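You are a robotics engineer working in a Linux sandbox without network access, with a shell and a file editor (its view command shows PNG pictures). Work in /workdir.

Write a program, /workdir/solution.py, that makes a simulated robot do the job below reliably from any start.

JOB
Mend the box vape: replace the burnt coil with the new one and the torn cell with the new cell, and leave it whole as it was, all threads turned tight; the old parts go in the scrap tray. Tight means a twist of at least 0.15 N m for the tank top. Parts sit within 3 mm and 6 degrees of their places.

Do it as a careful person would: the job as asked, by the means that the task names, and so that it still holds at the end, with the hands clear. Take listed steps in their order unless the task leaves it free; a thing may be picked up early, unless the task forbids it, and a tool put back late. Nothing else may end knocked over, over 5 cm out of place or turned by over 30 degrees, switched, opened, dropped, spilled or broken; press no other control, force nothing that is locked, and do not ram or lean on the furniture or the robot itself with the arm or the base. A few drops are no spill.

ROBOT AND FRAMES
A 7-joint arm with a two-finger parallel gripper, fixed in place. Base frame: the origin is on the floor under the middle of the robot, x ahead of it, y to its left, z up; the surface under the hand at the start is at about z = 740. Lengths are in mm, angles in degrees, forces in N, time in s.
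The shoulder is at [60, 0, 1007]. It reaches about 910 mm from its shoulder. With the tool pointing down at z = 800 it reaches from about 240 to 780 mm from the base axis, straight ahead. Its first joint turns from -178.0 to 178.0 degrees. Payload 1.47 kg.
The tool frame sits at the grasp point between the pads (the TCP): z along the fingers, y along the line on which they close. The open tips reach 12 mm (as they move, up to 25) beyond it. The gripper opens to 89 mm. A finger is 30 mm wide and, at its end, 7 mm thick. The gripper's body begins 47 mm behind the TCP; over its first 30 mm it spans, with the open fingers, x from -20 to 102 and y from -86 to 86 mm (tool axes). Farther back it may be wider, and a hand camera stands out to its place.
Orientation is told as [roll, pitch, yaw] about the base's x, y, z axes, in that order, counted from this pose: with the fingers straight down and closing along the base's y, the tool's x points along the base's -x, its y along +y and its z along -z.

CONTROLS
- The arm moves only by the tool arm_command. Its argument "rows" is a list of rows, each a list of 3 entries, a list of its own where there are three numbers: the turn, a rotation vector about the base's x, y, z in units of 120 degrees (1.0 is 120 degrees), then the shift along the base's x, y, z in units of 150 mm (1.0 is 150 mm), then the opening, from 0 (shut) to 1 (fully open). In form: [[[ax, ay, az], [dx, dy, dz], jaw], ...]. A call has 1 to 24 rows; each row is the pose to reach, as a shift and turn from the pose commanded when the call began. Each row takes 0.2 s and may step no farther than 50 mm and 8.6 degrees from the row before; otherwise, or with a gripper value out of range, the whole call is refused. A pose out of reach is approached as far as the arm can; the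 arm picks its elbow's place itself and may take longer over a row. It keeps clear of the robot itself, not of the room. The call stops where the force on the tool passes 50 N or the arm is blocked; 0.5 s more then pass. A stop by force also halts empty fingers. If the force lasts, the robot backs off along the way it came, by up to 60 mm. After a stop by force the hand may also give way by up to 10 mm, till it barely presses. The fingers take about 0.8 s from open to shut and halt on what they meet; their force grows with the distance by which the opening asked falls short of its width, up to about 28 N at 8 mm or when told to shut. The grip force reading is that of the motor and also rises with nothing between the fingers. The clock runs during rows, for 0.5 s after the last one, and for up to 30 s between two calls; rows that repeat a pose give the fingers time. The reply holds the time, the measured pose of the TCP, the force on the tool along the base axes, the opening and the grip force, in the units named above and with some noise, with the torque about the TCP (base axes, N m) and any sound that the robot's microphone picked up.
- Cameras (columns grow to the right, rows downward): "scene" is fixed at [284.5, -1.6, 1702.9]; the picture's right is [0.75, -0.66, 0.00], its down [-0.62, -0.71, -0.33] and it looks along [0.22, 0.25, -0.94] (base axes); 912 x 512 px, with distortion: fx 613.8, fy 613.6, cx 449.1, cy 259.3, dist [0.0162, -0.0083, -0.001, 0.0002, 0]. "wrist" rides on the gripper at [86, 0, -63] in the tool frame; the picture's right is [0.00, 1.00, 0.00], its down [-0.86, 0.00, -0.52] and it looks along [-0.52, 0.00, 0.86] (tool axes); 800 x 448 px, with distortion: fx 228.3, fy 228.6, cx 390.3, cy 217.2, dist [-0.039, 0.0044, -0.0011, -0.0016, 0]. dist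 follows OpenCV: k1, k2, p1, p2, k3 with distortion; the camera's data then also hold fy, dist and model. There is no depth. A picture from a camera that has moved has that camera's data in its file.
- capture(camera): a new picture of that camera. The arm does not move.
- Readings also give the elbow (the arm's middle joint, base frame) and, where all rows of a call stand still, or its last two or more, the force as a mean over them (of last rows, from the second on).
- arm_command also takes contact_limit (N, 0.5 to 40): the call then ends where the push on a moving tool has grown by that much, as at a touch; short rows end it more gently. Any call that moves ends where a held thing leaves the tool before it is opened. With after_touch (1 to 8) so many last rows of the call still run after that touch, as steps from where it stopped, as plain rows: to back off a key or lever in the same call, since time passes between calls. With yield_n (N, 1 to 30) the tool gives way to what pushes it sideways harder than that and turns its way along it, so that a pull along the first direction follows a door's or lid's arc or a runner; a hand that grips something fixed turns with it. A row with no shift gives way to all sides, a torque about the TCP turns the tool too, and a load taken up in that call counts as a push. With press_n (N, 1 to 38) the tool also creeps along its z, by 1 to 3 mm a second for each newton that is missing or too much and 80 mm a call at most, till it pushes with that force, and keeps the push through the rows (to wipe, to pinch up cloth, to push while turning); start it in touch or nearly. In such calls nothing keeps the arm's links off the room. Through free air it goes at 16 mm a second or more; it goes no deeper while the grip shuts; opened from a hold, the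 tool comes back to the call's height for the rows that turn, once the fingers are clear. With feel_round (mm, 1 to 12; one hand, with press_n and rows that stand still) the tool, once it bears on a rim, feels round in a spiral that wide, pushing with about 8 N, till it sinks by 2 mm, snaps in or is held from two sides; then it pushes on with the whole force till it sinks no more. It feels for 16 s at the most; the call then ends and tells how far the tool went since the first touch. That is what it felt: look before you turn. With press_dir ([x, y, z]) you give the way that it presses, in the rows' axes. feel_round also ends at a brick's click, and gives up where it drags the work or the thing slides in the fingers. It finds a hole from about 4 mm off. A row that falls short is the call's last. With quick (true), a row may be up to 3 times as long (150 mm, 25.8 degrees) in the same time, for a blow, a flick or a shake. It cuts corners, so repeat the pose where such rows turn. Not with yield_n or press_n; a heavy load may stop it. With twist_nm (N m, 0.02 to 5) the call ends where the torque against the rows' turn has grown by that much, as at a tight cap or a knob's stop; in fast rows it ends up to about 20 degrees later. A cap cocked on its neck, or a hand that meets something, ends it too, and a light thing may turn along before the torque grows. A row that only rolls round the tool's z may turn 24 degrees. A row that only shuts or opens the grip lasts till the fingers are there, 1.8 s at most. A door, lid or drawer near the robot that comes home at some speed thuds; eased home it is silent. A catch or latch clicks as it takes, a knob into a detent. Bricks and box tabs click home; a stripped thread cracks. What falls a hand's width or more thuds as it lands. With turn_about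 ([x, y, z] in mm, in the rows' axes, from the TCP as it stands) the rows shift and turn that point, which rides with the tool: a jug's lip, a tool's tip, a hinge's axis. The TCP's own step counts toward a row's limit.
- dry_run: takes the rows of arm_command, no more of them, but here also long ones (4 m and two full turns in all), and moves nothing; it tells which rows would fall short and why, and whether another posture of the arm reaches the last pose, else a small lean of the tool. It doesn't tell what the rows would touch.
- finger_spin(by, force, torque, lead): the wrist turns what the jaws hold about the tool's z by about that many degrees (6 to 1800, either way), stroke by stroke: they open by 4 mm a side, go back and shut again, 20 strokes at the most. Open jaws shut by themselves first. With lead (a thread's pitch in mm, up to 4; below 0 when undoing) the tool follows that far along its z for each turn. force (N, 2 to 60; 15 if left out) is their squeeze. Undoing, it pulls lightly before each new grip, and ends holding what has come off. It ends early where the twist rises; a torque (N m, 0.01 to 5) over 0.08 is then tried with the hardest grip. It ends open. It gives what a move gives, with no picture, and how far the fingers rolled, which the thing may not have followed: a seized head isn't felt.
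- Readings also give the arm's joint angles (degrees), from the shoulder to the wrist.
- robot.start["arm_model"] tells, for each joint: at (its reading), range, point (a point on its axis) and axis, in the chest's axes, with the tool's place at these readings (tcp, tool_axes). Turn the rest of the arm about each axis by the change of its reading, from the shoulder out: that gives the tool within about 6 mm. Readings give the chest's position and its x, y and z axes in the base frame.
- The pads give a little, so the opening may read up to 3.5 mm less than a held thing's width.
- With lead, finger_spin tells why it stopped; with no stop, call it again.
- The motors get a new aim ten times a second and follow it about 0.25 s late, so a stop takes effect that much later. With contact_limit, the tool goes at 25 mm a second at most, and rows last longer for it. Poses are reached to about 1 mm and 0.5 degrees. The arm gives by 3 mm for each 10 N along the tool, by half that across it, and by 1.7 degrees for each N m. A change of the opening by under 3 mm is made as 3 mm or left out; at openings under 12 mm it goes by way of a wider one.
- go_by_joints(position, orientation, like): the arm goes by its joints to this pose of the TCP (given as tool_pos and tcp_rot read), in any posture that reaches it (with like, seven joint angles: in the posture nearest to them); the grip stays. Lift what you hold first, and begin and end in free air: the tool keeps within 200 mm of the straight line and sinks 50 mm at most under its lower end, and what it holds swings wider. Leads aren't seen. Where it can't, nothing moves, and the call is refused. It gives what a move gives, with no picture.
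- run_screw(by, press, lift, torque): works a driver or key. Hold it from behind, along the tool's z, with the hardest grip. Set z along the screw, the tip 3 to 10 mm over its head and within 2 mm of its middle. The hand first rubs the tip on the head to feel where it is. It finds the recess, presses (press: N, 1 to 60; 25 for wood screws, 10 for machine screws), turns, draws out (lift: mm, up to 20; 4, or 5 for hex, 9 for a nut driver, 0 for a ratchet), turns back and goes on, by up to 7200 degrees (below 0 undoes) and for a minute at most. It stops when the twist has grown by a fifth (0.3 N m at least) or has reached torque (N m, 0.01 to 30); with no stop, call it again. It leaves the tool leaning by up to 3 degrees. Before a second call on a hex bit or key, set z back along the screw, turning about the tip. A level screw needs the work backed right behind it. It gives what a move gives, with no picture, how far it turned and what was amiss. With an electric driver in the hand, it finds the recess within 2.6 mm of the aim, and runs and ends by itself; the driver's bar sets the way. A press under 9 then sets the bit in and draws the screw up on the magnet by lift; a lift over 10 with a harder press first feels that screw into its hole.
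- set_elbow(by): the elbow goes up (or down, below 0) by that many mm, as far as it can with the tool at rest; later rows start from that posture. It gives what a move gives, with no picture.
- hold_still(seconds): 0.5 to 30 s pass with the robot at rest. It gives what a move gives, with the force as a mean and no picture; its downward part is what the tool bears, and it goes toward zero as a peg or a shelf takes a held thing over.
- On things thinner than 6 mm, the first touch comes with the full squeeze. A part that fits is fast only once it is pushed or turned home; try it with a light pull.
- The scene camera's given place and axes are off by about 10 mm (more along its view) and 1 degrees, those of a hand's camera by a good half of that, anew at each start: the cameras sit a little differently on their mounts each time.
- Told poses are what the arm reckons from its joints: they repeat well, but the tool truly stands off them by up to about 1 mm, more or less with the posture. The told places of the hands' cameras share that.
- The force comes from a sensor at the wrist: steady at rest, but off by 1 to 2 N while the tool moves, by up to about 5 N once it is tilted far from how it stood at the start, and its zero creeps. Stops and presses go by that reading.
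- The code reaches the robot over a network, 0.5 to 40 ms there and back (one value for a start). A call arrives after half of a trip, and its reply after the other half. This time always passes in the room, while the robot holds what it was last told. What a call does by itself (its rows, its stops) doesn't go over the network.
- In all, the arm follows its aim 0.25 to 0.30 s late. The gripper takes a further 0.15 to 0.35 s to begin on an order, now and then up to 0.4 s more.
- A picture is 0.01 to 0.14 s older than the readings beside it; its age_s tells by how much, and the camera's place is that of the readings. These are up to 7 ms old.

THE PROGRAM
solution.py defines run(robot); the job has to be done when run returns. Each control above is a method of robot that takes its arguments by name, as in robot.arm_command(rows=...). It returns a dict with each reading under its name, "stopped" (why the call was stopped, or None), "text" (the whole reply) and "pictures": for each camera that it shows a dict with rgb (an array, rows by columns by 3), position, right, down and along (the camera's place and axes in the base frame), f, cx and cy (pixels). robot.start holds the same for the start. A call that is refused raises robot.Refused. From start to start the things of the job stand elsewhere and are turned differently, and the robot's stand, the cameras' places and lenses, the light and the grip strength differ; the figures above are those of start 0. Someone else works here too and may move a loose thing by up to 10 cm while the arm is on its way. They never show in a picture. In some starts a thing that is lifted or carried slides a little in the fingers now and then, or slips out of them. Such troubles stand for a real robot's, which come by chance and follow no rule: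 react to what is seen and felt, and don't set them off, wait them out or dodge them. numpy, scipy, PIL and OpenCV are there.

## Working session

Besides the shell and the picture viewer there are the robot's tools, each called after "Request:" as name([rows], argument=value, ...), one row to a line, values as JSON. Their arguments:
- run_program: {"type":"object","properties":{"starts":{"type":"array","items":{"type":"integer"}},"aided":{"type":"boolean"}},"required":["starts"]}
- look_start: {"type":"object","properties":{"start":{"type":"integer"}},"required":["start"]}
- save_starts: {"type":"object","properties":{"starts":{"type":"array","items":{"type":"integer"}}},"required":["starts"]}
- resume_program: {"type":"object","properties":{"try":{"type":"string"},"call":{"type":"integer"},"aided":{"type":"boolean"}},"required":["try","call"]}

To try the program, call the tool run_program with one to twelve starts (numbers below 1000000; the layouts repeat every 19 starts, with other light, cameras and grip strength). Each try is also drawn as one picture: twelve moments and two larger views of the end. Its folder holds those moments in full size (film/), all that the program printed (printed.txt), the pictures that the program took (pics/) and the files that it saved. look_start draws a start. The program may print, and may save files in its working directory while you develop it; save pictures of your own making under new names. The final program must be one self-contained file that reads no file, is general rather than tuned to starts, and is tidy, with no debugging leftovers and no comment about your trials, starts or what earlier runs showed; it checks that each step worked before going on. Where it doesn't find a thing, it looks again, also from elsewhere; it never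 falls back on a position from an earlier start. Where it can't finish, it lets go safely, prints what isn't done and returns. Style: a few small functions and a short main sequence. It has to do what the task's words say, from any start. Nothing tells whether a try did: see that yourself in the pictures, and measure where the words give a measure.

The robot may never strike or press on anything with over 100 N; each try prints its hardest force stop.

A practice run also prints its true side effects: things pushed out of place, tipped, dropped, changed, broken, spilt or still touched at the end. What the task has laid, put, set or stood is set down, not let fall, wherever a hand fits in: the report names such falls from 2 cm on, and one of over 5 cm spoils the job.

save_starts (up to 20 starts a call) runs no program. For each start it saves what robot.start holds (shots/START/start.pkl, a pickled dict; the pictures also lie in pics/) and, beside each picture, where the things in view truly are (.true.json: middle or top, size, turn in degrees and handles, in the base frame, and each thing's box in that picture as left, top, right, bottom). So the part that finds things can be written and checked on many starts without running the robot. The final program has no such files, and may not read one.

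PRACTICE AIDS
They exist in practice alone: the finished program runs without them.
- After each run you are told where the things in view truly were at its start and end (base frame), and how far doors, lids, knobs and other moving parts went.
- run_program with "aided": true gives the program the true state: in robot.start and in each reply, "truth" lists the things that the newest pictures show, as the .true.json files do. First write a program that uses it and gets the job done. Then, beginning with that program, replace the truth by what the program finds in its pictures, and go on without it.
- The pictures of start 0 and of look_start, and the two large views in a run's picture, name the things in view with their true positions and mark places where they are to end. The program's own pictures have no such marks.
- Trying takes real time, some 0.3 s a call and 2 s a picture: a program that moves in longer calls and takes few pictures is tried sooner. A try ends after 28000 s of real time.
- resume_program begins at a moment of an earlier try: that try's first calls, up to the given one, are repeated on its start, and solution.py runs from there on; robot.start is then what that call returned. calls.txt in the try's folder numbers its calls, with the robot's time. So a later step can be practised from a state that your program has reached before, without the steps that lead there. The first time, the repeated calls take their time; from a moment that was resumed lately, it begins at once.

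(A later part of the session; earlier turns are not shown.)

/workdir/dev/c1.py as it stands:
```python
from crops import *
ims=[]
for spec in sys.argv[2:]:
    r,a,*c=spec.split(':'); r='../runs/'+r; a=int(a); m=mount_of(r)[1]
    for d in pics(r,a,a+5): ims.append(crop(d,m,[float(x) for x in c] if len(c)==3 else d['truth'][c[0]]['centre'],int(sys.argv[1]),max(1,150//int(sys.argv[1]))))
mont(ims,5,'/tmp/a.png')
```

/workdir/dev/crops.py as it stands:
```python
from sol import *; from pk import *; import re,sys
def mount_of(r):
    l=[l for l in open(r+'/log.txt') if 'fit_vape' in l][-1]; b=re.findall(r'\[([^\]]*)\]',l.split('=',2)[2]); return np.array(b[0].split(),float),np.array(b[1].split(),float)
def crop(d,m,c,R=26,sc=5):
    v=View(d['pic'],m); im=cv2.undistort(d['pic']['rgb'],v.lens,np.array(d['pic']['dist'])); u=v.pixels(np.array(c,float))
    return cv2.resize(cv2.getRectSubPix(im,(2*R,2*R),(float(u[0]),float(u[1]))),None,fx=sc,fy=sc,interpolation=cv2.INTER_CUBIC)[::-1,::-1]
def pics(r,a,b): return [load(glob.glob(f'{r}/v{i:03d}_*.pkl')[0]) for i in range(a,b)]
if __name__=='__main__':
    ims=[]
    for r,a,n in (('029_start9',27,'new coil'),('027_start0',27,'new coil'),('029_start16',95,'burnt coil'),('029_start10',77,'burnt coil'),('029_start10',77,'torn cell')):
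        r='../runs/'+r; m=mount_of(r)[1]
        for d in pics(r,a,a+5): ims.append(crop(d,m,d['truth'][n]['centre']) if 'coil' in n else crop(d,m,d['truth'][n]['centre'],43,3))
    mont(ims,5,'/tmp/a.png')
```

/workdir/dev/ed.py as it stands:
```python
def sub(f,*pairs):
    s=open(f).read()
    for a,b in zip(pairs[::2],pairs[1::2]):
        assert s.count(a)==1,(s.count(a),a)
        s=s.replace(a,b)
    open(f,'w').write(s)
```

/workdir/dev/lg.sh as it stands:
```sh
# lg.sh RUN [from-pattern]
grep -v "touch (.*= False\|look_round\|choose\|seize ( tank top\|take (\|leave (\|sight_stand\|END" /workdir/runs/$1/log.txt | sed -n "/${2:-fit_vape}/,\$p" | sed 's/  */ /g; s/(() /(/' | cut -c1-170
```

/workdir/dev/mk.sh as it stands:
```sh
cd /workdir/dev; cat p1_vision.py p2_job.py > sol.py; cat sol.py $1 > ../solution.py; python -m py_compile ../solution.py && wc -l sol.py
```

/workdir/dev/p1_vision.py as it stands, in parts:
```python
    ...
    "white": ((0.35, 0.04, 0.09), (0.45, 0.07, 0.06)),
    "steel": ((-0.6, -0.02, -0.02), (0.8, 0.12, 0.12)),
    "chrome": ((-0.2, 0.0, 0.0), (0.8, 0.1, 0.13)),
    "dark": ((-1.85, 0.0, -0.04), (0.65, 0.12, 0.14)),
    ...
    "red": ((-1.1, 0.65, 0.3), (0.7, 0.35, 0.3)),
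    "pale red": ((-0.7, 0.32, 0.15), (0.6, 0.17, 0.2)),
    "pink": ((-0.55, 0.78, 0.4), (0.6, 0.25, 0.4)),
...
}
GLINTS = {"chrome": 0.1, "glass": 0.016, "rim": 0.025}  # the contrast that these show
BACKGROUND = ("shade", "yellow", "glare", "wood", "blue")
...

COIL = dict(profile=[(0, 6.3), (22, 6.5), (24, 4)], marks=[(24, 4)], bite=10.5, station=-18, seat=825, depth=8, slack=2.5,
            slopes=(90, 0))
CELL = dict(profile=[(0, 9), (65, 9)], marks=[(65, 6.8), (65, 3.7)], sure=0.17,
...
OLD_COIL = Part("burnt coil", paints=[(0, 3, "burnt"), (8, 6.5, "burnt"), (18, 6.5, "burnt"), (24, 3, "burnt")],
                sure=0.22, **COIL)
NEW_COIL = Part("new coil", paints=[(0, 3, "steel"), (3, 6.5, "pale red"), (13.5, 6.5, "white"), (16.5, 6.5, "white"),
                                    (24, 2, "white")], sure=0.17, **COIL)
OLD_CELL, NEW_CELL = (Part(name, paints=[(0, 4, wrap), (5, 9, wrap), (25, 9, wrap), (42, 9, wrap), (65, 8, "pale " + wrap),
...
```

```bash
cd /workdir/dev; python - <<'EOF'
from ed import sub
sub('p1_vision.py','''"pale red": ((-0.7, 0.32, 0.15), (0.6, 0.17, 0.2)),''','''"pale red": ((-0.6, 0.42, 0.2), (0.7, 0.2, 0.22)),''',
'''    "steel": ((-0.6, -0.02, -0.02), (0.8, 0.12, 0.12)),
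''','''    "bright": ((0.35, 0.04, 0.09), (0.5, 0.08, 0.08)),
''','GLINTS = {"chrome": 0.1,','GLINTS = {"chrome": 0.1, "bright": 0.1,',
'''COIL = dict(profile=[(0, 6.3), (22, 6.5), (24, 4)], marks=[(24, 4)], bite=10.5, station=-18, seat=825, depth=8, slack=2.5,
            slopes=(90, 0))''','''COIL = dict(profile=[(0, 6.3), (22, 6.5), (24, 4)], slopes=(90, 0),
            bite=10.5, station=-18, seat=825, depth=8, slack=2.5)''',
'''                sure=0.22, **COIL)''','''                marks=[(24, 4)], sure=0.22, **COIL)''',
'''paints=[(0, 3, "steel"), (3, 6.5, "pale red"), (13.5, 6.5, "white"), (16.5, 6.5, "white"),
                                    (24, 2, "white")], sure=0.17, **COIL)''',
'''paints=[(3, 6.5, "pale red"), (15, 6.5, "bright"), (24, 2, "bright")],
                marks=[(11.5, 6.5), (18.5, 6.5), (24, 4)], stripes=[(8, 6.3)], sure=0.19, **COIL)''')
EOF
sh mk.sh; grep -n '"steel"\|"clear"' sol.py; (cat sol.py spy.py; echo "N_DROP=3; NEAR=(40,130)"; cat inject.py) > ../solution.py; python -m py_compile ../solution.py; grep -n "pick ( new coil) = False" ../runs/038_start2/log.txt | head -1; grep -n "DROP" ../runs/038_start6/log.txt
```

```text
1089 sol.py
46:#134 t=228.5 v33 pick ( new coil) = False 
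60:#165 t=286.6 v44 DROP ('new coil', 'seat') [544. 140. 858.  -0.  -0. 123.]
```

Request:
run_program(starts=[2,6,7,8,9,10,11,12,13,14,15,16], aided=true)

```text
start 2: the program ran to its end; ended at 1129 s after 631 calls; force stops 0; side effects: none; picture: runs/039_start2/film.png
truly, at the start (base frame, mm): new coil middle [617.0, 287.0, 752.0], turned -41.0 degrees; tank glass middle [570.0, 193.0, 845.0], turned -90.0 degrees; new cell middle [701.0, 387.0, 772.0], turned 18.0 degrees; tank top middle [570.0, 193.0, 853.0], turned -90.0 degrees; drip tip middle [570.0, 193.0, 878.0], turned -90.0 degrees; cell cap middle [570.0, 157.0, 831.0], turned -90.0 degrees; scrap top [560.0, -15.0, 744.0], turned -90.0 degrees; thumb nut middle [490.0, -190.0, 747.0], turned -90.0 degrees; bearing bar middle [535.0, -260.0, 747.0], turned -90.0 degrees; thumb nut middle [550.0, -190.0, 747.0], turned -90.0 degrees; side frame middle [535.0, -375.0, 775.0], turned -90.0 degrees; bearing bar middle [535.0, -315.0, 747.0], turned -90.0 degrees; thumb nut middle [610.0, -190.0, 747.0], turned -90.0 degrees; side frame middle [535.0, -435.0, 775.0], turned -90.0 degrees; mill hopper middle [670.0, -295.0, 761.0], turned -90.0 degrees; scrap tray middle [560.0, -15.0, 750.0], turned -90.0 degrees
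truly, at the end (base frame, mm): tank glass middle [569.0, 192.0, 845.0], turned -95.0 degrees; tank top middle [570.0, 192.0, 853.0], turned 93.0 degrees; drip tip middle [570.0, 192.0, 878.0], turned 93.0 degrees; cell cap middle [570.0, 156.0, 831.0], turned 79.0 degrees; burnt coil middle [568.0, -3.0, 756.0], turned -40.0 degrees; torn cell middle [535.0, 14.0, 776.0], turned -109.0 degrees; scrap top [560.0, -15.0, 744.0], turned -90.0 degrees; scrap tray middle [560.0, -15.0, 750.0], turned -90.0 degrees; box vape middle [570.0, 174.0, 790.0], turned -90.0 degrees; thumb nut middle [550.0, -190.0, 747.0], turned -90.0 degrees; thumb nut middle [490.0, -190.0, 747.0], turned -90.0 degrees; vape leaflet middle [793.0, 111.0, 873.0], turned -88.0 degrees; thumb nut middle [610.0, -190.0, 747.0], turned -90.0 degrees; thumb nut middle [670.0, -190.0, 747.0], turned -90.0 degrees; bearing bar middle [535.0, -260.0, 747.0], turned -90.0 degrees; spares holder middle [540.0, 345.0, 753.0], turned -90.0 degrees
The vape is mended and the old parts are in the scrap tray.

start 6: the program ran to its end; ended at 1337 s after 721 calls; force stops 0; side effects: none; picture: runs/039_start6/film.png
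truly, at the start (base frame, mm): new coil middle [455.0, 169.0, 752.0], turned -2.0 degrees; tank glass middle [570.0, 93.0, 845.0], turned -90.0 degrees; new cell middle [523.0, -12.0, 772.0], turned 88.0 degrees; tank top middle [570.0, 93.0, 853.0], turned -90.0 degrees; drip tip middle [570.0, 93.0, 878.0], turned -90.0 degrees; cell cap middle [570.0, 57.0, 831.0], turned -90.0 degrees; scrap top [560.0, -115.0, 744.0], turned -90.0 degrees; spares holder middle [540.0, 245.0, 753.0], turned -90.0 degrees; box vape middle [570.0, 75.0, 790.0], turned -90.0 degrees
truly, at the end (base frame, mm): tank glass middle [570.0, 92.0, 845.0], turned 3.0 degrees; tank top middle [570.0, 93.0, 853.0], turned -144.0 degrees; drip tip middle [570.0, 93.0, 878.0], turned -144.0 degrees; cell cap middle [570.0, 57.0, 831.0], turned -97.0 degrees; burnt coil middle [564.0, -105.0, 756.0], turned -74.0 degrees; torn cell middle [547.0, -137.0, 753.0], turned 115.0 degrees; scrap top [561.0, -115.0, 744.0], turned -90.0 degrees; scrap tray middle [561.0, -115.0, 750.0], turned -90.0 degrees; box vape middle [570.0, 75.0, 790.0], turned -90.0 degrees; thumb nut middle [550.0, -290.0, 747.0], turned -90.0 degrees; thumb nut middle [490.0, -290.0, 747.0], turned -90.0 degrees; thumb nut middle [610.0, -290.0, 747.0], turned -90.0 degrees; thumb nut middle [670.0, -290.0, 747.0], turned -90.0 degrees; bearing bar middle [535.0, -360.0, 747.0], turned -90.0 degrees; mill hopper middle [670.0, -395.0, 761.0], turned -90.0 degrees; bearing bar middle [535.0, -415.0, 747.0], turned -90.0 degrees
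The vape is mended and the old parts are in the scrap tray.

start 7: the program ran to its end; ended at 1241 s after 677 calls; force stops 0; side effects: none; picture: runs/039_start7/film.png
truly, at the start (base frame, mm): new coil middle [394.0, 144.0, 752.0], turned 48.0 degrees; tank glass middle [570.0, 93.0, 845.0], turned -90.0 degrees; new cell middle [507.0, -82.0, 772.0], turned -104.0 degrees; tank top middle [570.0, 93.0, 853.0], turned -90.0 degrees; drip tip middle [570.0, 93.0, 878.0], turned -90.0 degrees; cell cap middle [570.0, 57.0, 831.0], turned -90.0 degrees; scrap top [488.0, 99.0, 744.0], turned -87.0 degrees; spares holder middle [540.0, 245.0, 753.0], turned -90.0 degrees; box vape middle [570.0, 75.0, 790.0], turned -90.0 degrees; scrap tray middle [488.0, 99.0, 750.0], turned -87.0 degrees
truly, at the end (base frame, mm): tank glass middle [570.0, 94.0, 845.0], turned -87.0 degrees; tank top middle [570.0, 93.0, 853.0], turned 178.0 degrees; drip tip middle [570.0, 93.0, 878.0], turned 178.0 degrees; cell cap middle [570.0, 57.0, 831.0], turned -172.0 degrees; burnt coil middle [496.0, 105.0, 756.0], turned 151.0 degrees; torn cell middle [495.0, 58.0, 776.0], turned -13.0 degrees; scrap top [487.0, 97.0, 744.0], turned -87.0 degrees; box vape middle [570.0, 75.0, 790.0], turned -90.0 degrees; scrap tray middle [487.0, 97.0, 750.0], turned -87.0 degrees; spares holder middle [544.0, 246.0, 753.0], turned -89.0 degrees; vape leaflet middle [847.0, -42.0, 873.0], turned -83.0 degrees; thumb nut middle [490.0, -290.0, 747.0], turned -90.0 degrees; thumb nut middle [550.0, -290.0, 747.0], turned -90.0 degrees; thumb nut middle [610.0, -290.0, 747.0], turned -90.0 degrees
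The vape is mended and the old parts are in the scrap tray.

start 8: the program ran to its end; ended at 1141 s after 643 calls; force stops 0; side effects: none; picture: runs/039_start8/film.png
truly, at the start (base frame, mm): new coil middle [384.0, 596.0, 752.0], turned -77.0 degrees; tank glass middle [479.0, 469.0, 845.0], turned -45.0 degrees; new cell middle [482.0, 371.0, 772.0], turned 48.0 degrees; tank top middle [479.0, 469.0, 853.0], turned -45.0 degrees; drip tip middle [479.0, 469.0, 878.0], turned -45.0 degrees; cell cap middle [504.0, 443.0, 831.0], turned -45.0 degrees; scrap top [619.0, 315.0, 744.0], turned -45.0 degrees; spares holder middle [350.0, 555.0, 753.0], turned -45.0 degrees
truly, at the end (base frame, mm): tank glass middle [478.0, 469.0, 845.0], turned -68.0 degrees; tank top middle [478.0, 469.0, 853.0], turned -23.0 degrees; drip tip middle [478.0, 469.0, 878.0], turned -23.0 degrees; cell cap middle [503.0, 443.0, 831.0], turned 22.0 degrees; burnt coil middle [599.0, 325.0, 756.0], turned -51.0 degrees; torn cell middle [569.0, 325.0, 776.0], turned 57.0 degrees; scrap top [619.0, 315.0, 744.0], turned -45.0 degrees; box vape middle [491.0, 456.0, 790.0], turned -45.0 degrees; scrap tray middle [619.0, 315.0, 750.0], turned -45.0 degrees; thumb nut middle [735.0, 184.0, 747.0], turned -45.0 degrees; thumb nut middle [693.0, 142.0, 747.0], turned -45.0 degrees; thumb nut middle [778.0, 226.0, 747.0], turned -45.0 degrees; thumb nut middle [820.0, 269.0, 747.0], turned -45.0 degrees; spares holder middle [350.0, 555.0, 753.0], turned -45.0 degrees; vape leaflet middle [621.0, 677.0, 873.0], turned -61.0 degrees; bearing bar middle [774.0, 124.0, 747.0], turned -45.0 degrees
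The vape is mended and the old parts are in the scrap tray.

start 9: the program ran to its end; ended at 1032 s after 575 calls; force stops 0; side effects: vp cell old was dropped, not set down; picture: runs/039_start9/film.png
truly, at the start (base frame, mm): new coil middle [433.0, 336.0, 746.0], turned -100.0 degrees; tank glass middle [620.0, 293.0, 845.0], turned -90.0 degrees; new cell middle [643.0, 353.0, 772.0], turned 132.0 degrees; tank top middle [620.0, 293.0, 853.0], turned -90.0 degrees; drip tip middle [620.0, 293.0, 878.0], turned -90.0 degrees; cell cap middle [620.0, 257.0, 831.0], turned -90.0 degrees; scrap top [610.0, 85.0, 744.0], turned -90.0 degrees; spares holder middle [471.0, 325.0, 753.0], turned -100.0 degrees; box vape middle [620.0, 275.0, 790.0], turned -90.0 degrees
truly, at the end (base frame, mm): tank glass middle [619.0, 292.0, 845.0], turned -97.0 degrees; new cell middle [643.0, 353.0, 772.0], turned 132.0 degrees; tank top middle [619.0, 293.0, 853.0], turned 103.0 degrees; drip tip middle [619.0, 293.0, 878.0], turned 103.0 degrees; cell cap middle [525.0, 217.0, 750.0], turned -118.0 degrees; burnt coil middle [606.0, 99.0, 751.0], turned -2.0 degrees; torn cell middle [643.0, 116.0, 762.0], turned 116.0 degrees; scrap top [610.0, 79.0, 744.0], turned -92.0 degrees; scrap tray middle [610.0, 79.0, 750.0], turned -92.0 degrees; box vape middle [619.0, 275.0, 790.0], turned -90.0 degrees; vape leaflet middle [847.0, 237.0, 873.0], turned -83.0 degrees; thumb nut middle [660.0, -90.0, 747.0], turned -90.0 degrees; thumb nut middle [600.0, -90.0, 747.0], turned -90.0 degrees; thumb nut middle [720.0, -90.0, 747.0], turned -90.0 degrees; thumb nut middle [540.0, -90.0, 747.0], turned -90.0 degrees; spares holder middle [471.0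, 325.0, 753.0], turned -100.0 degrees
Stopped: the torn cell was not found. Not done: scrap the torn cell; fit the new cell; fit the cell cap; press it home; check that the burnt coil is in the tray; check that the torn cell is in the tray

start 10: the program ran to its end; ended at 1042 s after 589 calls; force stops 0; side effects: none; picture: runs/039_start10/film.png
truly, at the start (base frame, mm): new coil middle [657.0, 270.0, 752.0], turned -120.0 degrees; tank glass middle [670.0, 193.0, 845.0], turned -90.0 degrees; new cell middle [562.0, 289.0, 777.0], turned -103.0 degrees; tank top middle [670.0, 193.0, 853.0], turned -90.0 degrees; drip tip middle [670.0, 193.0, 878.0], turned -90.0 degrees; cell cap middle [670.0, 157.0, 831.0], turned -90.0 degrees; scrap top [660.0, -15.0, 744.0], turned -90.0 degrees; thumb nut middle [590.0, -190.0, 747.0], turned -90.0 degrees; thumb nut middle [650.0, -190.0, 747.0], turned -90.0 degrees; bearing bar middle [635.0, -260.0, 747.0], turned -90.0 degrees; scrap tray middle [660.0, -15.0, 750.0], turned -90.0 degrees
truly, at the end (base frame, mm): tank glass middle [670.0, 193.0, 845.0], turned 58.0 degrees; tank top middle [670.0, 193.0, 853.0], turned 118.0 degrees; drip tip middle [670.0, 193.0, 878.0], turned 118.0 degrees; cell cap middle [670.0, 157.0, 831.0], turned 101.0 degrees; burnt coil middle [653.0, -1.0, 751.0], turned -79.0 degrees; torn cell middle [638.0, -41.0, 776.0], turned -73.0 degrees; scrap top [660.0, -15.0, 744.0], turned -90.0 degrees; scrap tray middle [660.0, -15.0, 750.0], turned -90.0 degrees; box vape middle [670.0, 175.0, 790.0], turned -90.0 degrees; thumb nut middle [650.0, -190.0, 747.0], turned -90.0 degrees; thumb nut middle [590.0, -190.0, 747.0], turned -90.0 degrees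; thumb nut middle [710.0, -190.0, 747.0], turned -90.0 degrees; thumb nut middle [770.0, -190.0, 747.0], turned -90.0 degrees; bearing bar middle [635.0, -260.0, 747.0], turned -90.0 degrees; vape leaflet middle [923.0, 109.0, 873.0], turned -108.0 degrees; bearing bar middle [635.0, -315.0, 747.0], turned -90.0 degrees
The vape is mended and the old parts are in the scrap tray.

start 11: the program ran to its end; ended at 1052 s after 582 calls; force stops 0; side effects: none; picture: runs/039_start11/film.png
truly, at the start (base frame, mm): new coil middle [496.0, 170.0, 752.0], turned -166.0 degrees; tank glass middle [620.0, 343.0, 845.0], turned -90.0 degrees; new cell middle [565.0, 388.0, 772.0], turned 0.0 degrees; tank top middle [620.0, 343.0, 853.0], turned -90.0 degrees; drip tip middle [620.0, 343.0, 878.0], turned -90.0 degrees; cell cap middle [620.0, 307.0, 831.0], turned -90.0 degrees; scrap top [610.0, 135.0, 744.0], turned -90.0 degrees; thumb nut middle [540.0, -40.0, 747.0], turned -90.0 degrees; thumb nut middle [600.0, -40.0, 747.0], turned -90.0 degrees; bearing bar middle [585.0, -110.0, 747.0], turned -90.0 degrees; scrap tray middle [610.0, 135.0, 750.0], turned -90.0 degrees; bearing bar middle [585.0, -165.0, 747.0], turned -90.0 degrees; thumb nut middle [660.0, -40.0, 747.0], turned -90.0 degrees; side frame middle [585.0, -225.0, 775.0], turned -90.0 degrees
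truly, at the end (base frame, mm): tank glass middle [620.0, 343.0, 845.0], turned 43.0 degrees; tank top middle [620.0, 343.0, 853.0], turned 74.0 degrees; drip tip middle [620.0, 343.0, 878.0], turned 74.0 degrees; cell cap middle [620.0, 307.0, 831.0], turned 88.0 degrees; burnt coil middle [610.0, 137.0, 751.0], turned 113.0 degrees; torn cell middle [593.0, 170.0, 776.0], turned -78.0 degrees; scrap top [610.0, 132.0, 744.0], turned -90.0 degrees; scrap tray middle [610.0, 132.0, 750.0], turned -90.0 degrees; box vape middle [620.0, 325.0, 790.0], turned -90.0 degrees; thumb nut middle [600.0, -40.0, 747.0], turned -90.0 degrees; thumb nut middle [540.0, -40.0, 747.0], turned -90.0 degrees; thumb nut middle [660.0, -40.0, 747.0], turned -90.0 degrees; thumb nut middle [720.0, -40.0, 747.0], turned -90.0 degrees; vape leaflet middle [875.0, 287.0, 873.0], turned -106.0 degrees; bearing bar middle [585.0, -110.0, 747.0], turned -90.0 degrees; spares holder middle [590.0, 495.0, 753.0], turned -90.0 degrees
The vape is mended and the old parts are in the scrap tray.

start 12: the program ran to its end; ended at 1733 s after 890 calls; force stops 0; side effects: none; picture: runs/039_start12/film.png
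truly, at the start (base frame, mm): new coil middle [647.0, 353.0, 752.0], turned -109.0 degrees; tank glass middle [570.0, 93.0, 845.0], turned -90.0 degrees; new cell middle [426.0, 110.0, 772.0], turned -131.0 degrees; tank top middle [570.0, 93.0, 853.0], turned -90.0 degrees; drip tip middle [570.0, 93.0, 878.0], turned -90.0 degrees; cell cap middle [570.0, 57.0, 831.0], turned -90.0 degrees; scrap top [560.0, -115.0, 744.0], turned -90.0 degrees; spares holder middle [540.0, 245.0, 753.0], turned -90.0 degrees; box vape middle [570.0, 75.0, 790.0], turned -90.0 degrees
truly, at the end (base frame, mm): tank glass middle [570.0, 92.0, 845.0], turned -88.0 degrees; new cell middle [570.0, 57.0, 803.0], turned 80.0 degrees; tank top middle [570.0, 93.0, 853.0], turned 126.0 degrees; drip tip middle [570.0, 93.0, 878.0], turned 126.0 degrees; cell cap middle [450.0, -11.0, 754.0], turned 145.0 degrees; burnt coil middle [562.0, -102.0, 756.0], turned -92.0 degrees; torn cell middle [578.0, -135.0, 776.0], turned -56.0 degrees; scrap top [560.0, -115.0, 744.0], turned -90.0 degrees; box vape middle [570.0, 75.0, 790.0], turned -90.0 degrees; scrap tray middle [560.0, -115.0, 750.0], turned -90.0 degrees; spares holder middle [540.0, 245.0, 753.0], turned -90.0 degrees; thumb nut middle [490.0, -290.0, 747.0], turned -90.0 degrees; thumb nut middle [550.0, -290.0, 747.0], turned -90.0 degrees; vape leaflet middle [793.0, 21.0, 873.0], turned -96.0 degrees; thumb nut middle [610.0, -290.0, 747.0], turned -90.0 degrees; thumb nut middle [670.0, -290.0, 747.0], turned -90.0 degrees
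Stopped: there is no place for the cell cap. Not done: fit the cell cap; press it home; check that the burnt coil is in the tray; check that the torn cell is in the tray

start 13: the program ran to its end; ended at 1004 s after 548 calls; force stops 0; side effects: none; picture: runs/039_start13/film.png
truly, at the start (base frame, mm): new coil middle [508.0, 71.0, 752.0], turned 68.0 degrees; tank glass middle [570.0, 143.0, 845.0], turned -90.0 degrees; new cell middle [497.0, 449.0, 772.0], turned 110.0 degrees; tank top middle [570.0, 143.0, 853.0], turned -90.0 degrees; drip tip middle [570.0, 143.0, 878.0], turned -90.0 degrees; cell cap middle [570.0, 107.0, 831.0], turned -90.0 degrees; scrap top [560.0, -65.0, 744.0], turned -90.0 degrees; thumb nut middle [490.0, -240.0, 747.0], turned -90.0 degrees; thumb nut middle [550.0, -240.0, 747.0], turned -90.0 degrees; bearing bar middle [535.0, -310.0, 747.0], turned -90.0 degrees; bearing bar middle [535.0, -365.0, 747.0], turned -90.0 degrees; thumb nut middle [610.0, -240.0, 747.0], turned -90.0 degrees; side frame middle [535.0, -425.0, 775.0], turned -90.0 degrees; scrap tray middle [560.0, -65.0, 750.0], turned -90.0 degrees
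truly, at the end (base frame, mm): tank glass middle [570.0, 142.0, 845.0], turned -47.0 degrees; tank top middle [570.0, 142.0, 853.0], turned 172.0 degrees; drip tip middle [570.0, 142.0, 878.0], turned 172.0 degrees; cell cap middle [570.0, 106.0, 831.0], turned 108.0 degrees; burnt coil middle [556.0, -52.0, 756.0], turned -105.0 degrees; torn cell middle [587.0, -38.0, 776.0], turned -78.0 degrees; scrap top [560.0, -65.0, 744.0], turned -90.0 degrees; scrap tray middle [560.0, -65.0, 750.0], turned -90.0 degrees; box vape middle [570.0, 124.0, 790.0], turned -90.0 degrees; vape leaflet middle [800.0, 137.0, 873.0], turned -76.0 degrees; thumb nut middle [550.0, -240.0, 747.0], turned -90.0 degrees; thumb nut middle [610.0, -240.0, 747.0], turned -90.0 degrees; thumb nut middle [670.0, -240.0, 747.0], turned -90.0 degrees; bearing bar middle [535.0, -310.0, 747.0], turned -90.0 degrees; spares holder middle [540.0, 295.0, 753.0], turned -90.0 degrees; mill hopper middle [670.0, -345.0, 761.0], turned -90.0 degrees
The vape is mended and the old parts are in the scrap tray.

start 14: the program ran to its end; ended at 1966 s after 918 calls; force stops 0; side effects: vp top on the floor; vp tip on the floor; picture: runs/039_start14/film.png
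truly, at the start (base frame, mm): new coil middle [624.0, 295.0, 752.0], turned 30.0 degrees; tank glass middle [570.0, 243.0, 845.0], turned -90.0 degrees; new cell middle [489.0, 555.0, 772.0], turned -50.0 degrees; tank top middle [570.0, 243.0, 853.0], turned -90.0 degrees; drip tip middle [570.0, 243.0, 878.0], turned -90.0 degrees; cell cap middle [570.0, 207.0, 831.0], turned -90.0 degrees; scrap top [560.0, 35.0, 744.0], turned -90.0 degrees; thumb nut middle [490.0, -140.0, 747.0], turned -90.0 degrees; scrap tray middle [560.0, 35.0, 750.0], turned -90.0 degrees; thumb nut middle [550.0, -140.0, 747.0], turned -90.0 degrees; bearing bar middle [535.0, -210.0, 747.0], turned -90.0 degrees; thumb nut middle [610.0, -140.0, 747.0], turned -90.0 degrees; box vape middle [570.0, 225.0, 790.0], turned -90.0 degrees
truly, at the end (base frame, mm): new coil middle [570.0, 242.0, 837.0], turned 138.0 degrees; tank glass middle [570.0, 243.0, 845.0], turned -69.0 degrees; new cell middle [489.0, 555.0, 772.0], turned -50.0 degrees; cell cap middle [570.0, 207.0, 831.0], turned -89.0 degrees; burnt coil middle [565.0, 36.0, 756.0], turned -78.0 degrees; scrap top [578.0, 28.0, 744.0], turned -75.0 degrees; spares holder middle [540.0, 395.0, 753.0], turned -90.0 degrees; vape leaflet middle [782.0, 184.0, 873.0], turned -96.0 degrees; box vape middle [570.0, 225.0, 790.0], turned -89.0 degrees; scrap tray middle [578.0, 28.0, 750.0], turned -75.0 degrees
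Stopped: the tank top could not be brought to its place. Not done: fit the tank top; turn it tight; pull off the cell cap; scrap the torn cell; fit the new cell; fit the cell cap; press it home; check that the burnt coil is in the tray; check that the torn cell is in the tray

start 15: the program ran to its end; ended at 1411 s after 744 calls; force stops 0; side effects: none; picture: runs/039_start15/film.png
truly, at the start (base frame, mm): new coil middle [514.0, 380.0, 752.0], turned -148.0 degrees; tank glass middle [620.0, 193.0, 845.0], turned -90.0 degrees; new cell middle [597.0, 434.0, 772.0], turned -14.0 degrees; tank top middle [620.0, 193.0, 853.0], turned -90.0 degrees; drip tip middle [620.0, 193.0, 878.0], turned -90.0 degrees; cell cap middle [620.0, 157.0, 831.0], turned -90.0 degrees; scrap top [610.0, -15.0, 744.0], turned -90.0 degrees; spares holder middle [590.0, 345.0, 753.0], turned -90.0 degrees; box vape middle [620.0, 175.0, 790.0], turned -90.0 degrees
truly, at the end (base frame, mm): tank glass middle [620.0, 192.0, 845.0], turned 0.0 degrees; tank top middle [620.0, 193.0, 853.0], turned 127.0 degrees; drip tip middle [620.0, 193.0, 878.0], turned 129.0 degrees; cell cap middle [620.0, 157.0, 831.0], turned 178.0 degrees; burnt coil middle [603.0, 6.0, 756.0], turned -98.0 degrees; torn cell middle [618.0, -42.0, 776.0], turned -21.0 degrees; scrap top [611.0, -15.0, 744.0], turned -90.0 degrees; scrap tray middle [611.0, -15.0, 750.0], turned -90.0 degrees; box vape middle [620.0, 175.0, 790.0], turned -90.0 degrees; thumb nut middle [600.0, -190.0, 747.0], turned -90.0 degrees; thumb nut middle [660.0, -190.0, 747.0], turned -90.0 degrees; thumb nut middle [540.0, -190.0, 747.0], turned -90.0 degrees; thumb nut middle [720.0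, -190.0, 747.0], turned -90.0 degrees; vape leaflet middle [832.0, 148.0, 873.0], turned -79.0 degrees; bearing bar middle [585.0, -260.0, 747.0], turned -90.0 degrees; mill hopper middle [720.0, -295.0, 761.0], turned -90.0 degrees
The vape is mended and the old parts are in the scrap tray.

start 16: the program ran to its end; ended at 1280 s after 694 calls; force stops 0; side effects: none; picture: runs/039_start16/film.png
truly, at the start (base frame, mm): new coil middle [620.0, 344.0, 752.0], turned 152.0 degrees; tank glass middle [570.0, 293.0, 845.0], turned -90.0 degrees; new cell middle [417.0, 335.0, 749.0], turned -55.0 degrees; tank top middle [570.0, 293.0, 853.0], turned -90.0 degrees; drip tip middle [570.0, 293.0, 878.0], turned -90.0 degrees; cell cap middle [570.0, 257.0, 831.0], turned -90.0 degrees; scrap top [560.0, 85.0, 744.0], turned -90.0 degrees; spares holder middle [480.0, 381.0, 753.0], turned -72.0 degrees; box vape middle [570.0, 275.0, 790.0], turned -90.0 degrees
truly, at the end (base frame, mm): tank glass middle [570.0, 294.0, 845.0], turned 62.0 degrees; tank top middle [570.0, 293.0, 853.0], turned 107.0 degrees; drip tip middle [570.0, 293.0, 878.0], turned 107.0 degrees; cell cap middle [570.0, 257.0, 831.0], turned 69.0 degrees; burnt coil middle [565.0, 104.0, 751.0], turned 130.0 degrees; torn cell middle [549.0, 54.0, 776.0], turned -76.0 degrees; scrap top [561.0, 84.0, 744.0], turned -90.0 degrees; scrap tray middle [561.0, 84.0, 750.0], turned -90.0 degrees; thumb nut middle [550.0, -90.0, 747.0], turned -90.0 degrees; thumb nut middle [490.0, -90.0, 747.0], turned -90.0 degrees; box vape middle [570.0, 275.0, 790.0], turned -90.0 degrees; thumb nut middle [610.0, -90.0, 747.0], turned -90.0 degrees; thumb nut middle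 [670.0, -90.0, 747.0], turned -90.0 degrees; bearing bar middle [535.0, -160.0, 747.0], turned -90.0 degrees; vape leaflet middle [792.0, 230.0, 873.0], turned -102.0 degrees; bearing bar middle [535.0, -215.0, 747.0], turned -90.0 degrees
The vape is mended and the old parts are in the scrap tray.
```

```bash
cd /workdir/dev; cp sol.py ok_039.py; cp p1_vision.py p1_039.py; cp p2_job.py p2_039.py; sh mk.sh; grep -c "DROP\|LOST" ../runs/039_*/log.txt | sed 's/.*start//' | tr '\n' ' '; echo; echo == 9; sh lg.sh 039_start9 "bring ( torn cell" | cut -c1-160 | head -16; echo == 12; sh lg.sh 039_start12 "bring ( cell cap seat" | cut -c1-160 | grep -v "refine\|>> seat\|pick (" | tail -32
```

```text
1089 sol.py
10/log.txt:4 11/log.txt:3 12/log.txt:5 13/log.txt:3 14/log.txt:2 15/log.txt:3 16/log.txt:3 2/log.txt:3 6/log.txt:3 7/log.txt:4 8/log.txt:3 9/log.txt:3 
== 9
#439 t=780.5 v86 >> bring ( torn cell put)
#457 t=817.4 v91 seize ( torn cell [620. 256.9 803.5 0. 90. ]) = True w 18.1 [ 0.3 -0. 44.1]
#458 t=819.6 v91 >> put ( torn cell)
#458 t=819.6 v91 spot_for ( load True) = [637.3 120.6 820.6 0. -0.1 110.7] 
#460 t=823.4 v91 DROP ('torn cell', 'put') [628. 190. 898. -0. -0. 100.]
#473 t=841.6 v96 search (torn cell [147]) = ([650. 221. 776.5 0. 90. ] 0.01) err [ 10. 105. 14.5] tilt 107
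#473 t=841.6 v96 search (torn cell [2891]) = ([639.5 112. 753. 246.7 0. ] 0.13) err [-0.5 -4. -9. ] tilt 107
#483 t=859.0 v101 search (torn cell [436]) = ([637. 117.1 753. 75.9 0. ] 0.15) err [-3. 1.1 -9. ] tilt 107
#483 t=859.0 v101 search (torn cell [86] (-45 -20 20 45)) = ([643. 116.6 756.6 244.5 -13.9] 0.17) err [ 3. 0.6 -5.4] tilt 107
#483 t=859.0 v101 search (torn cell [3071]) = ([480.9 301.8 749. 79.6 0. ] 0.05) err [-159.1 185.8 -13. ] tilt 107
#484 t=868.2 v101 grasp_for ( torn cell [643. 116.6 756.6 244.5 -13.9]) = [638.1 106.4 769.7 0. -19. 64.5] 
#487 t=874.1 v102 refine (torn cell [643. 116.6 756.6 244.5 -13.9]) = ([642.7 120.9 758.2 250.4 -17.2] 0.09) err [ 2.7 4.9 -3.8] tilt 107
#488 t=877.3 v102 touch ( 769.72) = True [638.4 106.5 786.5] +16.8
#489 t=878.6 v102 pick ( torn cell) = False 
#501 t=895.5 v107 search (torn cell [437]) = ([639.4 119.2 749. 74.9 0. ] 0.14) err [ -3.6 3.2 -13. ] tilt 106
#501 t=895.5 v107 search (torn cell [91] (-45 -20 20 45)) = ([644. 131.8 753. 71.6 7.1] 0.13) err [ 1. 15.8 -9. ] tilt 106
== 12
#846 t=1634.0 v210 spot_for ( load False) = [449.8 25. 766. 0. -0.1 43.2] 
#847 t=1640.8 v210 MOVED cell cap [449.0, 21.0, 899.0] -> [455.0, 23.0, 831.0] tilt 90 yaw 149.0 1.0 w 20.7 tcp [451.2 22.4 861.4]
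#848 t=1645.4 v210 MOVED cell cap [455.0, 23.0, 831.0] -> [447.0, 22.0, 756.0] tilt 90 yaw 1.0 -137.0 w 20.7 tcp [449.5 24.9 786.2]
#849 t=1646.6 v210 touch ( 758.05) = True [450.7 25.1 783.9] +25.9
#850 t=1649.0 v210 MOVED cell cap [447.0, 22.0, 756.0] -> [430.0, 42.0, 900.0] tilt 90 yaw -137.0 -141.0 w 20.7 tcp [432.9 44.2 930.2]
#852 t=1652.0 v211 MOVED cell cap [430.0, 42.0, 900.0] -> [475.0, 30.0, 900.0] tilt 90 yaw -141.0 -69.0 w 20.7 tcp [473.4 34.4 929.7]
#854 t=1655.0 v212 MOVED cell cap [475.0, 30.0, 900.0] -> [453.0, 25.0, 900.0] tilt 90 yaw -69.0 3.0 w 20.7 tcp [449.8 24.4 930.3]
#856 t=1658.0 v213 MOVED cell cap [453.0, 25.0, 900.0] -> [475.0, 23.0, 900.0] tilt 90 yaw 3.0 75.0 w 20.7 tcp [474.3 18.9 930.2]
#858 t=1661.0 v214 MOVED cell cap [475.0, 23.0, 900.0] -> [433.0, 7.0, 900.0] tilt 90 yaw 75.0 147.0 w 20.7 tcp [436. 4.6 930.1]
#859 t=1661.0 v215 spot_for ( load False) = [481.9 25. 766. 0. 0.3 43. ] 
#860 t=1667.7 v215 MOVED cell cap [433.0, 7.0, 900.0] -> [463.0, 14.0, 831.0] tilt 90 yaw 147.0 0.0 w 20.7 tcp [459.3 14.3 860.8]
#861 t=1672.2 v215 MOVED cell cap [463.0, 14.0, 831.0] -> [479.0, 22.0, 756.0] tilt 90 yaw 0.0 -137.0 w 20.7 tcp [482.1 24.4 785.6]
#862 t=1673.4 v215 touch ( 758.04) = True [481.9 24.4 783.7] +25.7
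#863 t=1675.8 v215 MOVED cell cap [479.0, 22.0, 756.0] -> [463.0, 42.0, 900.0] tilt 91 yaw -137.0 -141.0 w 20.7 tcp [466.2 44.7 930.2]
#865 t=1678.8 v216 MOVED cell cap [463.0, 42.0, 900.0] -> [506.0, 30.0, 900.0] tilt 90 yaw -141.0 -69.0 w 20.7 tcp [504.9 33.3 929.7]
#867 t=1681.8 v217 MOVED cell cap [506.0, 30.0, 900.0] -> [485.0, 26.0, 900.0] tilt 90 yaw -69.0 3.0 w 20.7 tcp [481.5 25.4 930.1]
#869 t=1684.8 v218 MOVED cell cap [485.0, 26.0, 900.0] -> [508.0, 22.0, 900.0] tilt 90 yaw 3.0 75.0 w 20.7 tcp [506.8 18.3 929.8]
#871 t=1687.8 v219 MOVED cell cap [508.0, 22.0, 900.0] -> [465.0, 6.0, 901.0] tilt 90 yaw 75.0 147.0 w 20.7 tcp [468.1 4.3 930.6]
#872 t=1687.8 v220 spot_for ( load False) = [465.8 8.9 766.1 0. -0.2 61.1] 
#873 t=1694.2 v220 MOVED cell cap [465.0, 6.0, 901.0] -> [471.0, 8.0, 833.0] tilt 90 yaw 147.0 13.0 w 20.7 tcp [467.1 6.7 862.7]
#874 t=1698.5 v220 MOVED cell cap [471.0, 8.0, 833.0] -> [464.0, 6.0, 756.0] tilt 90 yaw 13.0 -119.0 w 20.7 tcp [465.6 9.1 786. ]
#875 t=1699.7 v220 touch ( 758.05) = True [465.7 9.3 784. ] +25.9
#876 t=1702.1 v220 MOVED cell cap [464.0, 6.0, 756.0] -> [447.0, 26.0, 900.0] tilt 90 yaw -119.0 -143.0 w 20.7 tcp [450.4 28.3 929.6]
#878 t=1705.1 v221 MOVED cell cap [447.0, 26.0, 900.0] -> [491.0, 14.0, 900.0] tilt 90 yaw -143.0 -71.0 w 20.7 tcp [490. 17.3 929.8]
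#880 t=1708.1 v222 MOVED cell cap [491.0, 14.0, 900.0] -> [469.0, 9.0, 900.0] tilt 90 yaw -71.0 1.0 w 20.7 tcp [465.1 9. 930.2]
#882 t=1711.1 v223 MOVED cell cap [469.0, 9.0, 900.0] -> [492.0, 6.0, 900.0] tilt 90 yaw 1.0 73.0 w 20.7 tcp [490.6 2.1 929.9]
#884 t=1714.1 v224 MOVED cell cap [492.0, 6.0, 900.0] -> [448.0, -9.0, 900.0] tilt 90 yaw 73.0 145.0 w 20.7 tcp [451.1 -11.9 929.6]
#886 t=1719.5 v225 MOVED cell cap [448.0, -9.0, 900.0] -> [448.0, -9.0, 845.0] tilt 90 yaw 145.0 145.0 w 20.7 tcp [451.3 -11.7 875. ]
#887 t=1724.4 v225 MOVED cell cap [448.0, -9.0, 845.0] -> [448.0, -9.0, 791.0] tilt 90 yaw 145.0 145.0 w 20.7 tcp [451.1 -11.7 820.6]
#888 t=1728.3 v225 MOVED cell cap [448.0, -9.0, 791.0] -> [448.0, -9.0, 754.0] tilt 90 yaw 145.0 145.0 w 20.7 tcp [451. -11.8 783.9]
#888 t=1728.3 v225 touch ( 765.00) = True [451. -11.8 783.9] +18.9
#890 t=1733.3 v225 LAST time: 1733.3 | tool_pos: [451.0, -11.7, 929.8] | tcp_rot: [0.0, 0.0, -34.8] | ft_force: [-0.6, 0.2, -0.8] | moment: [-0.03, -0.1, 0.03] 
```

```bash
cd /workdir/dev; grep "DROP\|LOST" ../runs/039_start14/log.txt | cut -c1-140; sh lg.sh 039_start14 "bring ( tank top seat" | cut -c1-160 | grep -v "refine\|>> seat\|pick (" | head -24;  sh lg.sh 039_start14 | grep "MOVED scrap"
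```

```text
#139 t=236.4 v33 DROP ('new coil', 'seat') [604. 276. 868.   0.   0. 165.]
#309 t=571.7 v75 DROP ('tank top', 'seat') [516. 240. 885.   0.   0. 236.]
#290 t=537.7 v69 >> bring ( tank top seat)
#301 t=553.7 v74 search (tank top [56]) = ([474.1 237.2 766.8 0. 90. ] 0.37) err [1.1 0.2 6.8] tilt 0
#302 t=557.7 v74 grasp_for ( tank top [474.1 237.2 766.8 0. 90. ]) = [474.1 237.2 793. 0. 0. 346.6] 
#307 t=567.0 v75 held off tank top [ 1.7 0.2 33.2]
#309 t=571.7 v75 DROP ('tank top', 'seat') [516. 240. 885. 0. 0. 236.]
#310 t=572.8 v75 heard: thud
#311 t=574.3 v75 MOVED tank top [381.0, 101.0, 755.0] -> [174.0, -193.0, 411.0] tilt 30 yaw -134.0 43.0 w 0.0 tcp [505.6 267.8 899.8]
#312 t=578.3 v75 heard: thud, thud
#312 t=578.3 v75 MOVED tank top [174.0, -193.0, 411.0] -> [251.0, -163.0, 14.0] tilt 78 yaw 43.0 -16.0 w 0.0 tcp [502.2 244.9 930.7]
#322 t=592.1 v80 search (tank top [81]) = ([556. 283.4 758.7 170.6 12. ] 0.03) err [305. 446.4 744.7] tilt 78
#322 t=592.1 v80 search (tank top [2683]) = ([561.2 115.4 754.7 5.3 12. ] 0.08) err [310.2 278.4 740.7] tilt 78
#332 t=613.6 v85 search (tank top [319]) = ([562.3 107.7 758.7 -5.3 12. ] 0.10) err [311.3 270.7 744.7] tilt 78
#332 t=613.6 v85 search (tank top [77] (-45 -20 20 45)) = ([565.4 112.3 765.1 0.7 -52.2] 0.18) err [314.4 275.3 751.1] tilt 78
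#332 t=613.6 v85 search (tank top [2902]) = ([696.4 374. 755. 70. 0. ] 0.10) err [445.4 537. 741. ] tilt 78
#342 t=638.7 v90 search (tank top [113]) = ([698.3 382.4 755. 70.4 0. ] 0.07) err [447.3 545.4 741. ] tilt 78
#342 t=638.7 v90 search (tank top [1536]) = ([678.2 56.4 755. 61.4 0. ] 0.09) err [427.2 219.4 741. ] tilt 78
#343 t=648.8 v90 grasp_for ( tank top [565.4 112.3 765.1 0.7 -52.2]) = [565.4 112.3 766.2 0. 0. 90.7] 
#358 t=670.8 v96 search (tank top [310]) = ([559.3 108.5 755. -2.6 0. ] 0.09) err [308.3 271.5 741. ] tilt 78
#358 t=670.8 v96 search (tank top [78] (-45 -20 20 45)) = ([551.2 114.1 766.8 -43.9 -89.9] 0.20) err [300.2 277.1 752.8] tilt 78
#358 t=670.8 v96 search (tank top [2956]) = ([696.9 374.5 755. 70.6 0. ] 0.12) err [445.9 537.5 741. ] tilt 78
#368 t=695.9 v101 search (tank top [111]) = ([719.1 407.5 755. 34.5 0. ] 0.07) err [468.1 570.5 741. ] tilt 78
#368 t=695.9 v101 search (tank top [1590]) = ([677.5 107.6 755. 277.7 0. ] 0.09) err [426.5 270.6 741. ] tilt 78
#378 t=716.9 v106 search (tank top [106]) = ([676.4 62.6 755. 67.4 0. ] 0.07) err [425.4 225.6 741. ] tilt 78
#378 t=716.9 v106 search (tank top [2850]) = ([689.2 285. 755. 95.8 0. ] 0.08) err [438.2 448. 741. ] tilt 78
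#686 t=1446.5 v230 MOVED scrap tray [560.0, 35.0, 750.0] -> [573.0, 47.0, 750.0] tilt 0 yaw -90.0 -75.0 w 2.8 tcp [541.5 104.5 771.5]
#687 t=1448.0 v230 MOVED scrap tray [573.0, 47.0, 750.0] -> [578.0, 27.0, 750.0] tilt 0 yaw -75.0 -75.0 w 43.9 tcp [541.4 104.5 770.5]
```

```bash
cd /workdir/dev; sh lg.sh 039_start12 "bring ( cell cap seat" | cut -c1-160 | grep -v ">> seat\|>> put\|spot_for\|MOVED.*w 20.7" | head -50; python c1.py 45 "039_start9:96:torn cell" "039_start14:80:562:110:755"
```

```text
#592 t=1097.8 v135 >> bring ( cell cap seat)
#604 t=1116.4 v140 search (cell cap [103]) = ([433.1 -39.2 754. 254.4 0. ] 0.53) err [ 0.1 -0.2 0. ] tilt 90
#605 t=1122.9 v140 grasp_for ( cell cap [433.1 -39.2 754. 254.4 0. ]) = [429.4 -52.3 769.7 0. -19. 74.4] 
#609 t=1135.2 v141 refine (cell cap [433.1 -39.2 754. 254.4 0. ]) = ([433. -44.1 754. 224.5 0. ] 0.20) err [-0. -5.1 0. ] tilt 90
#609 t=1135.2 v141 refine (cell cap [433.1 -39.2 754. 434.4 0. ]) = ([433.2 -42.6 754. 411.9 0. ] 0.26) err [ 0.2 -3.6 0. ] tilt 90
#611 t=1141.0 v141 held off cell cap [-7.1 0.5 18.2]
#611 t=1141.0 v141 seize ( cell cap [433.1 -39.2 754. 254.4 0. ]) = True w 27.2 [-7.9 0. 18.4]
#611 t=1141.0 v141 pick ( cell cap) = True 
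#613 t=1146.8 v141 >> swing_to ( [496.9 55.5 0. ] 118.45)
#617 t=1160.9 v141 touch ( 761.12) = True [474.1 53.1 765.4] +4.3
#631 t=1183.6 v146 search (cell cap [101]) = ([481.5 40.7 750.5 0. -90. ] 0.60) err [ 0.5 -0.3 0.5] tilt 180
#632 t=1187.0 v146 grasp_for ( cell cap [481.5 40.7 750.5 0. -90. ]) = [474.8 45.4 769.7 0. -19. 324.8] 
#635 t=1193.7 v147 refine (cell cap [481.5 40.7 750.5 0. -90. ]) = ([480.9 40.7 750.5 0. -90. ] 0.47) err [-0.1 -0.3 0.5] tilt 180
#635 t=1193.7 v147 refine (cell cap [481.5 40.7 750.5 180. 90. ]) = ([482.3 39.7 750.5 180. 90. ] 0.37) err [ 1.3 -1.3 0.5] tilt 180
#637 t=1198.5 v147 held off cell cap [-1.8 0.1 21.6]
#637 t=1198.5 v147 seize ( cell cap [481.5 40.7 750.5 0. -90. ]) = True w 27.2 [-1.7 -0. 21.1]
#637 t=1198.5 v147 pick ( cell cap) = True 
#640 t=1208.2 v147 touch ( 761.29) = True [445.6 102.1 765.9] +4.6
#654 t=1230.6 v152 search (cell cap [95]) = ([447.3 120.2 754. 75.5 0. ] 0.55) err [-0.7 0.2 0. ] tilt 90
#655 t=1235.9 v152 grasp_for ( cell cap [447.3 120.2 754. 75.5 0. ]) = [450.7 133.4 769.7 0. -19. 255.5] 
#659 t=1247.4 v153 refine (cell cap [447.3 120.2 754. 75.5 0. ]) = ([452.3 133.8 754. 0.8 0. ] 0.25) err [ 4.3 13.8 0. ] tilt 90
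#659 t=1247.4 v153 refine (cell cap [447.3 120.2 754. 255.5 0. ]) = ([452.6 129.1 754. 172.6 0. ] 0.18) err [4.6 9.1 0. ] tilt 90
#659 t=1247.4 v153 pick ( cell cap) = False 
#671 t=1265.9 v158 search (cell cap [90]) = ([448. 119.9 754. 75.9 0. ] 0.55) err [-0. -0.1 0. ] tilt 90
#672 t=1271.9 v158 grasp_for ( cell cap [448. 119.9 754. 75.9 0. ]) = [447.3 117.3 769.7 0. -19. 75.9] 
#675 t=1278.1 v159 refine (cell cap [448. 119.9 754. 75.9 0. ]) = ([445.7 114.2 754. 55.5 0. ] 0.23) err [-2.3 -5.8 0. ] tilt 90
#675 t=1278.1 v159 refine (cell cap [448. 119.9 754. 255.9 0. ]) = ([444.6 112.9 754. 235.3 0. ] 0.26) err [-3.4 -7.1 0. ] tilt 90
#677 t=1283.9 v159 held off cell cap [ 1.7 -0. 15.7]
#677 t=1283.9 v159 seize ( cell cap [448. 119.9 754. 75.9 0. ]) = True w 27.2 [ 1.9 0. 15.6]
#677 t=1283.9 v159 pick ( cell cap) = True 
#680 t=1290.8 v159 touch ( 761.39) = True [450.2 37.8 769.1] +7.7
#694 t=1311.1 v164 search (cell cap [101]) = ([458.8 39.8 754. 264.1 0. ] 0.52) err [ 0.8 -0.2 0. ] tilt 90
#695 t=1317.1 v164 grasp_for ( cell cap [458.8 39.8 754. 264.1 0. ]) = [457.3 26.2 769.7 0. -19. 84.1] 
#699 t=1329.5 v165 refine (cell cap [458.8 39.8 754. 264.1 0. ]) = ([459.8 36.1 754. 235.7 0. ] 0.19) err [ 1.8 -3.9 0. ] tilt 90
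#699 t=1329.5 v165 refine (cell cap [458.8 39.8 754. 444.1 0. ]) = ([460.1 37.6 754. 414.3 0. ] 0.18) err [ 2.1 -2.4 0. ] tilt 90
#701 t=1335.4 v165 held off cell cap [-8.2 0.3 19.2]
#701 t=1335.4 v165 seize ( cell cap [458.8 39.8 754. 264.1 0. ]) = True w 27.2 [-8. -0. 19.2]
#701 t=1335.4 v165 pick ( cell cap) = True 
#704 t=1344.4 v165 touch ( 760.63) = True [470.9 147.5 765.1] +4.5
#718 t=1366.8 v170 search (cell cap [94]) = ([482.3 137.1 750.5 0. -90. ] 0.62) err [ 0.3 0.1 -0.5] tilt 180
#719 t=1370.4 v170 grasp_for ( cell cap [482.3 137.1 750.5 0. -90. ]) = [474.9 140.4 769.7 0. -19. 335.9] 
#722 t=1377.2 v171 refine (cell cap [482.3 137.1 750.5 0. -90. ]) = ([482. 137. 750.5 0. -90. ] 0.55) err [ 0. 0. -0.5] tilt 180
#722 t=1377.2 v171 refine (cell cap [482.3 137.1 750.5 180. 90. ]) = ([483. 136.6 750.5 180. 90. ] 0.40) err [ 1. -0.4 -0.5] tilt 180
#724 t=1382.0 v171 seize ( cell cap [482.3 137.1 750.5 0. -90. ]) = True w 27.6 [-1.5 -0. 20.8]
#724 t=1382.0 v171 pick ( cell cap) = True 
#727 t=1392.3 v171 touch ( 760.63) = True [427.6 54.8 764.7] +4.1
#741 t=1414.9 v176 search (cell cap [95]) = ([432.8 72.9 754. 70.8 0. ] 0.55) err [-0.2 -0.1 0. ] tilt 90
#742 t=1420.5 v176 grasp_for ( cell cap [432.8 72.9 754. 70.8 0. ]) = [437.3 85.8 769.7 0. -19. 250.8] 
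#746 t=1431.8 v177 refine (cell cap [432.8 72.9 754. 70.8 0. ]) = ([439. 87.6 754. -8. 0. ] 0.25) err [ 6. 14.6 0. ] tilt 90
#746 t=1431.8 v177 refine (cell cap [432.8 72.9 754. 250.8 0. ]) = ([438.8 89.5 754. 258. 0. ] 0.19) err [ 5.8 16.5 0. ] tilt 90
```

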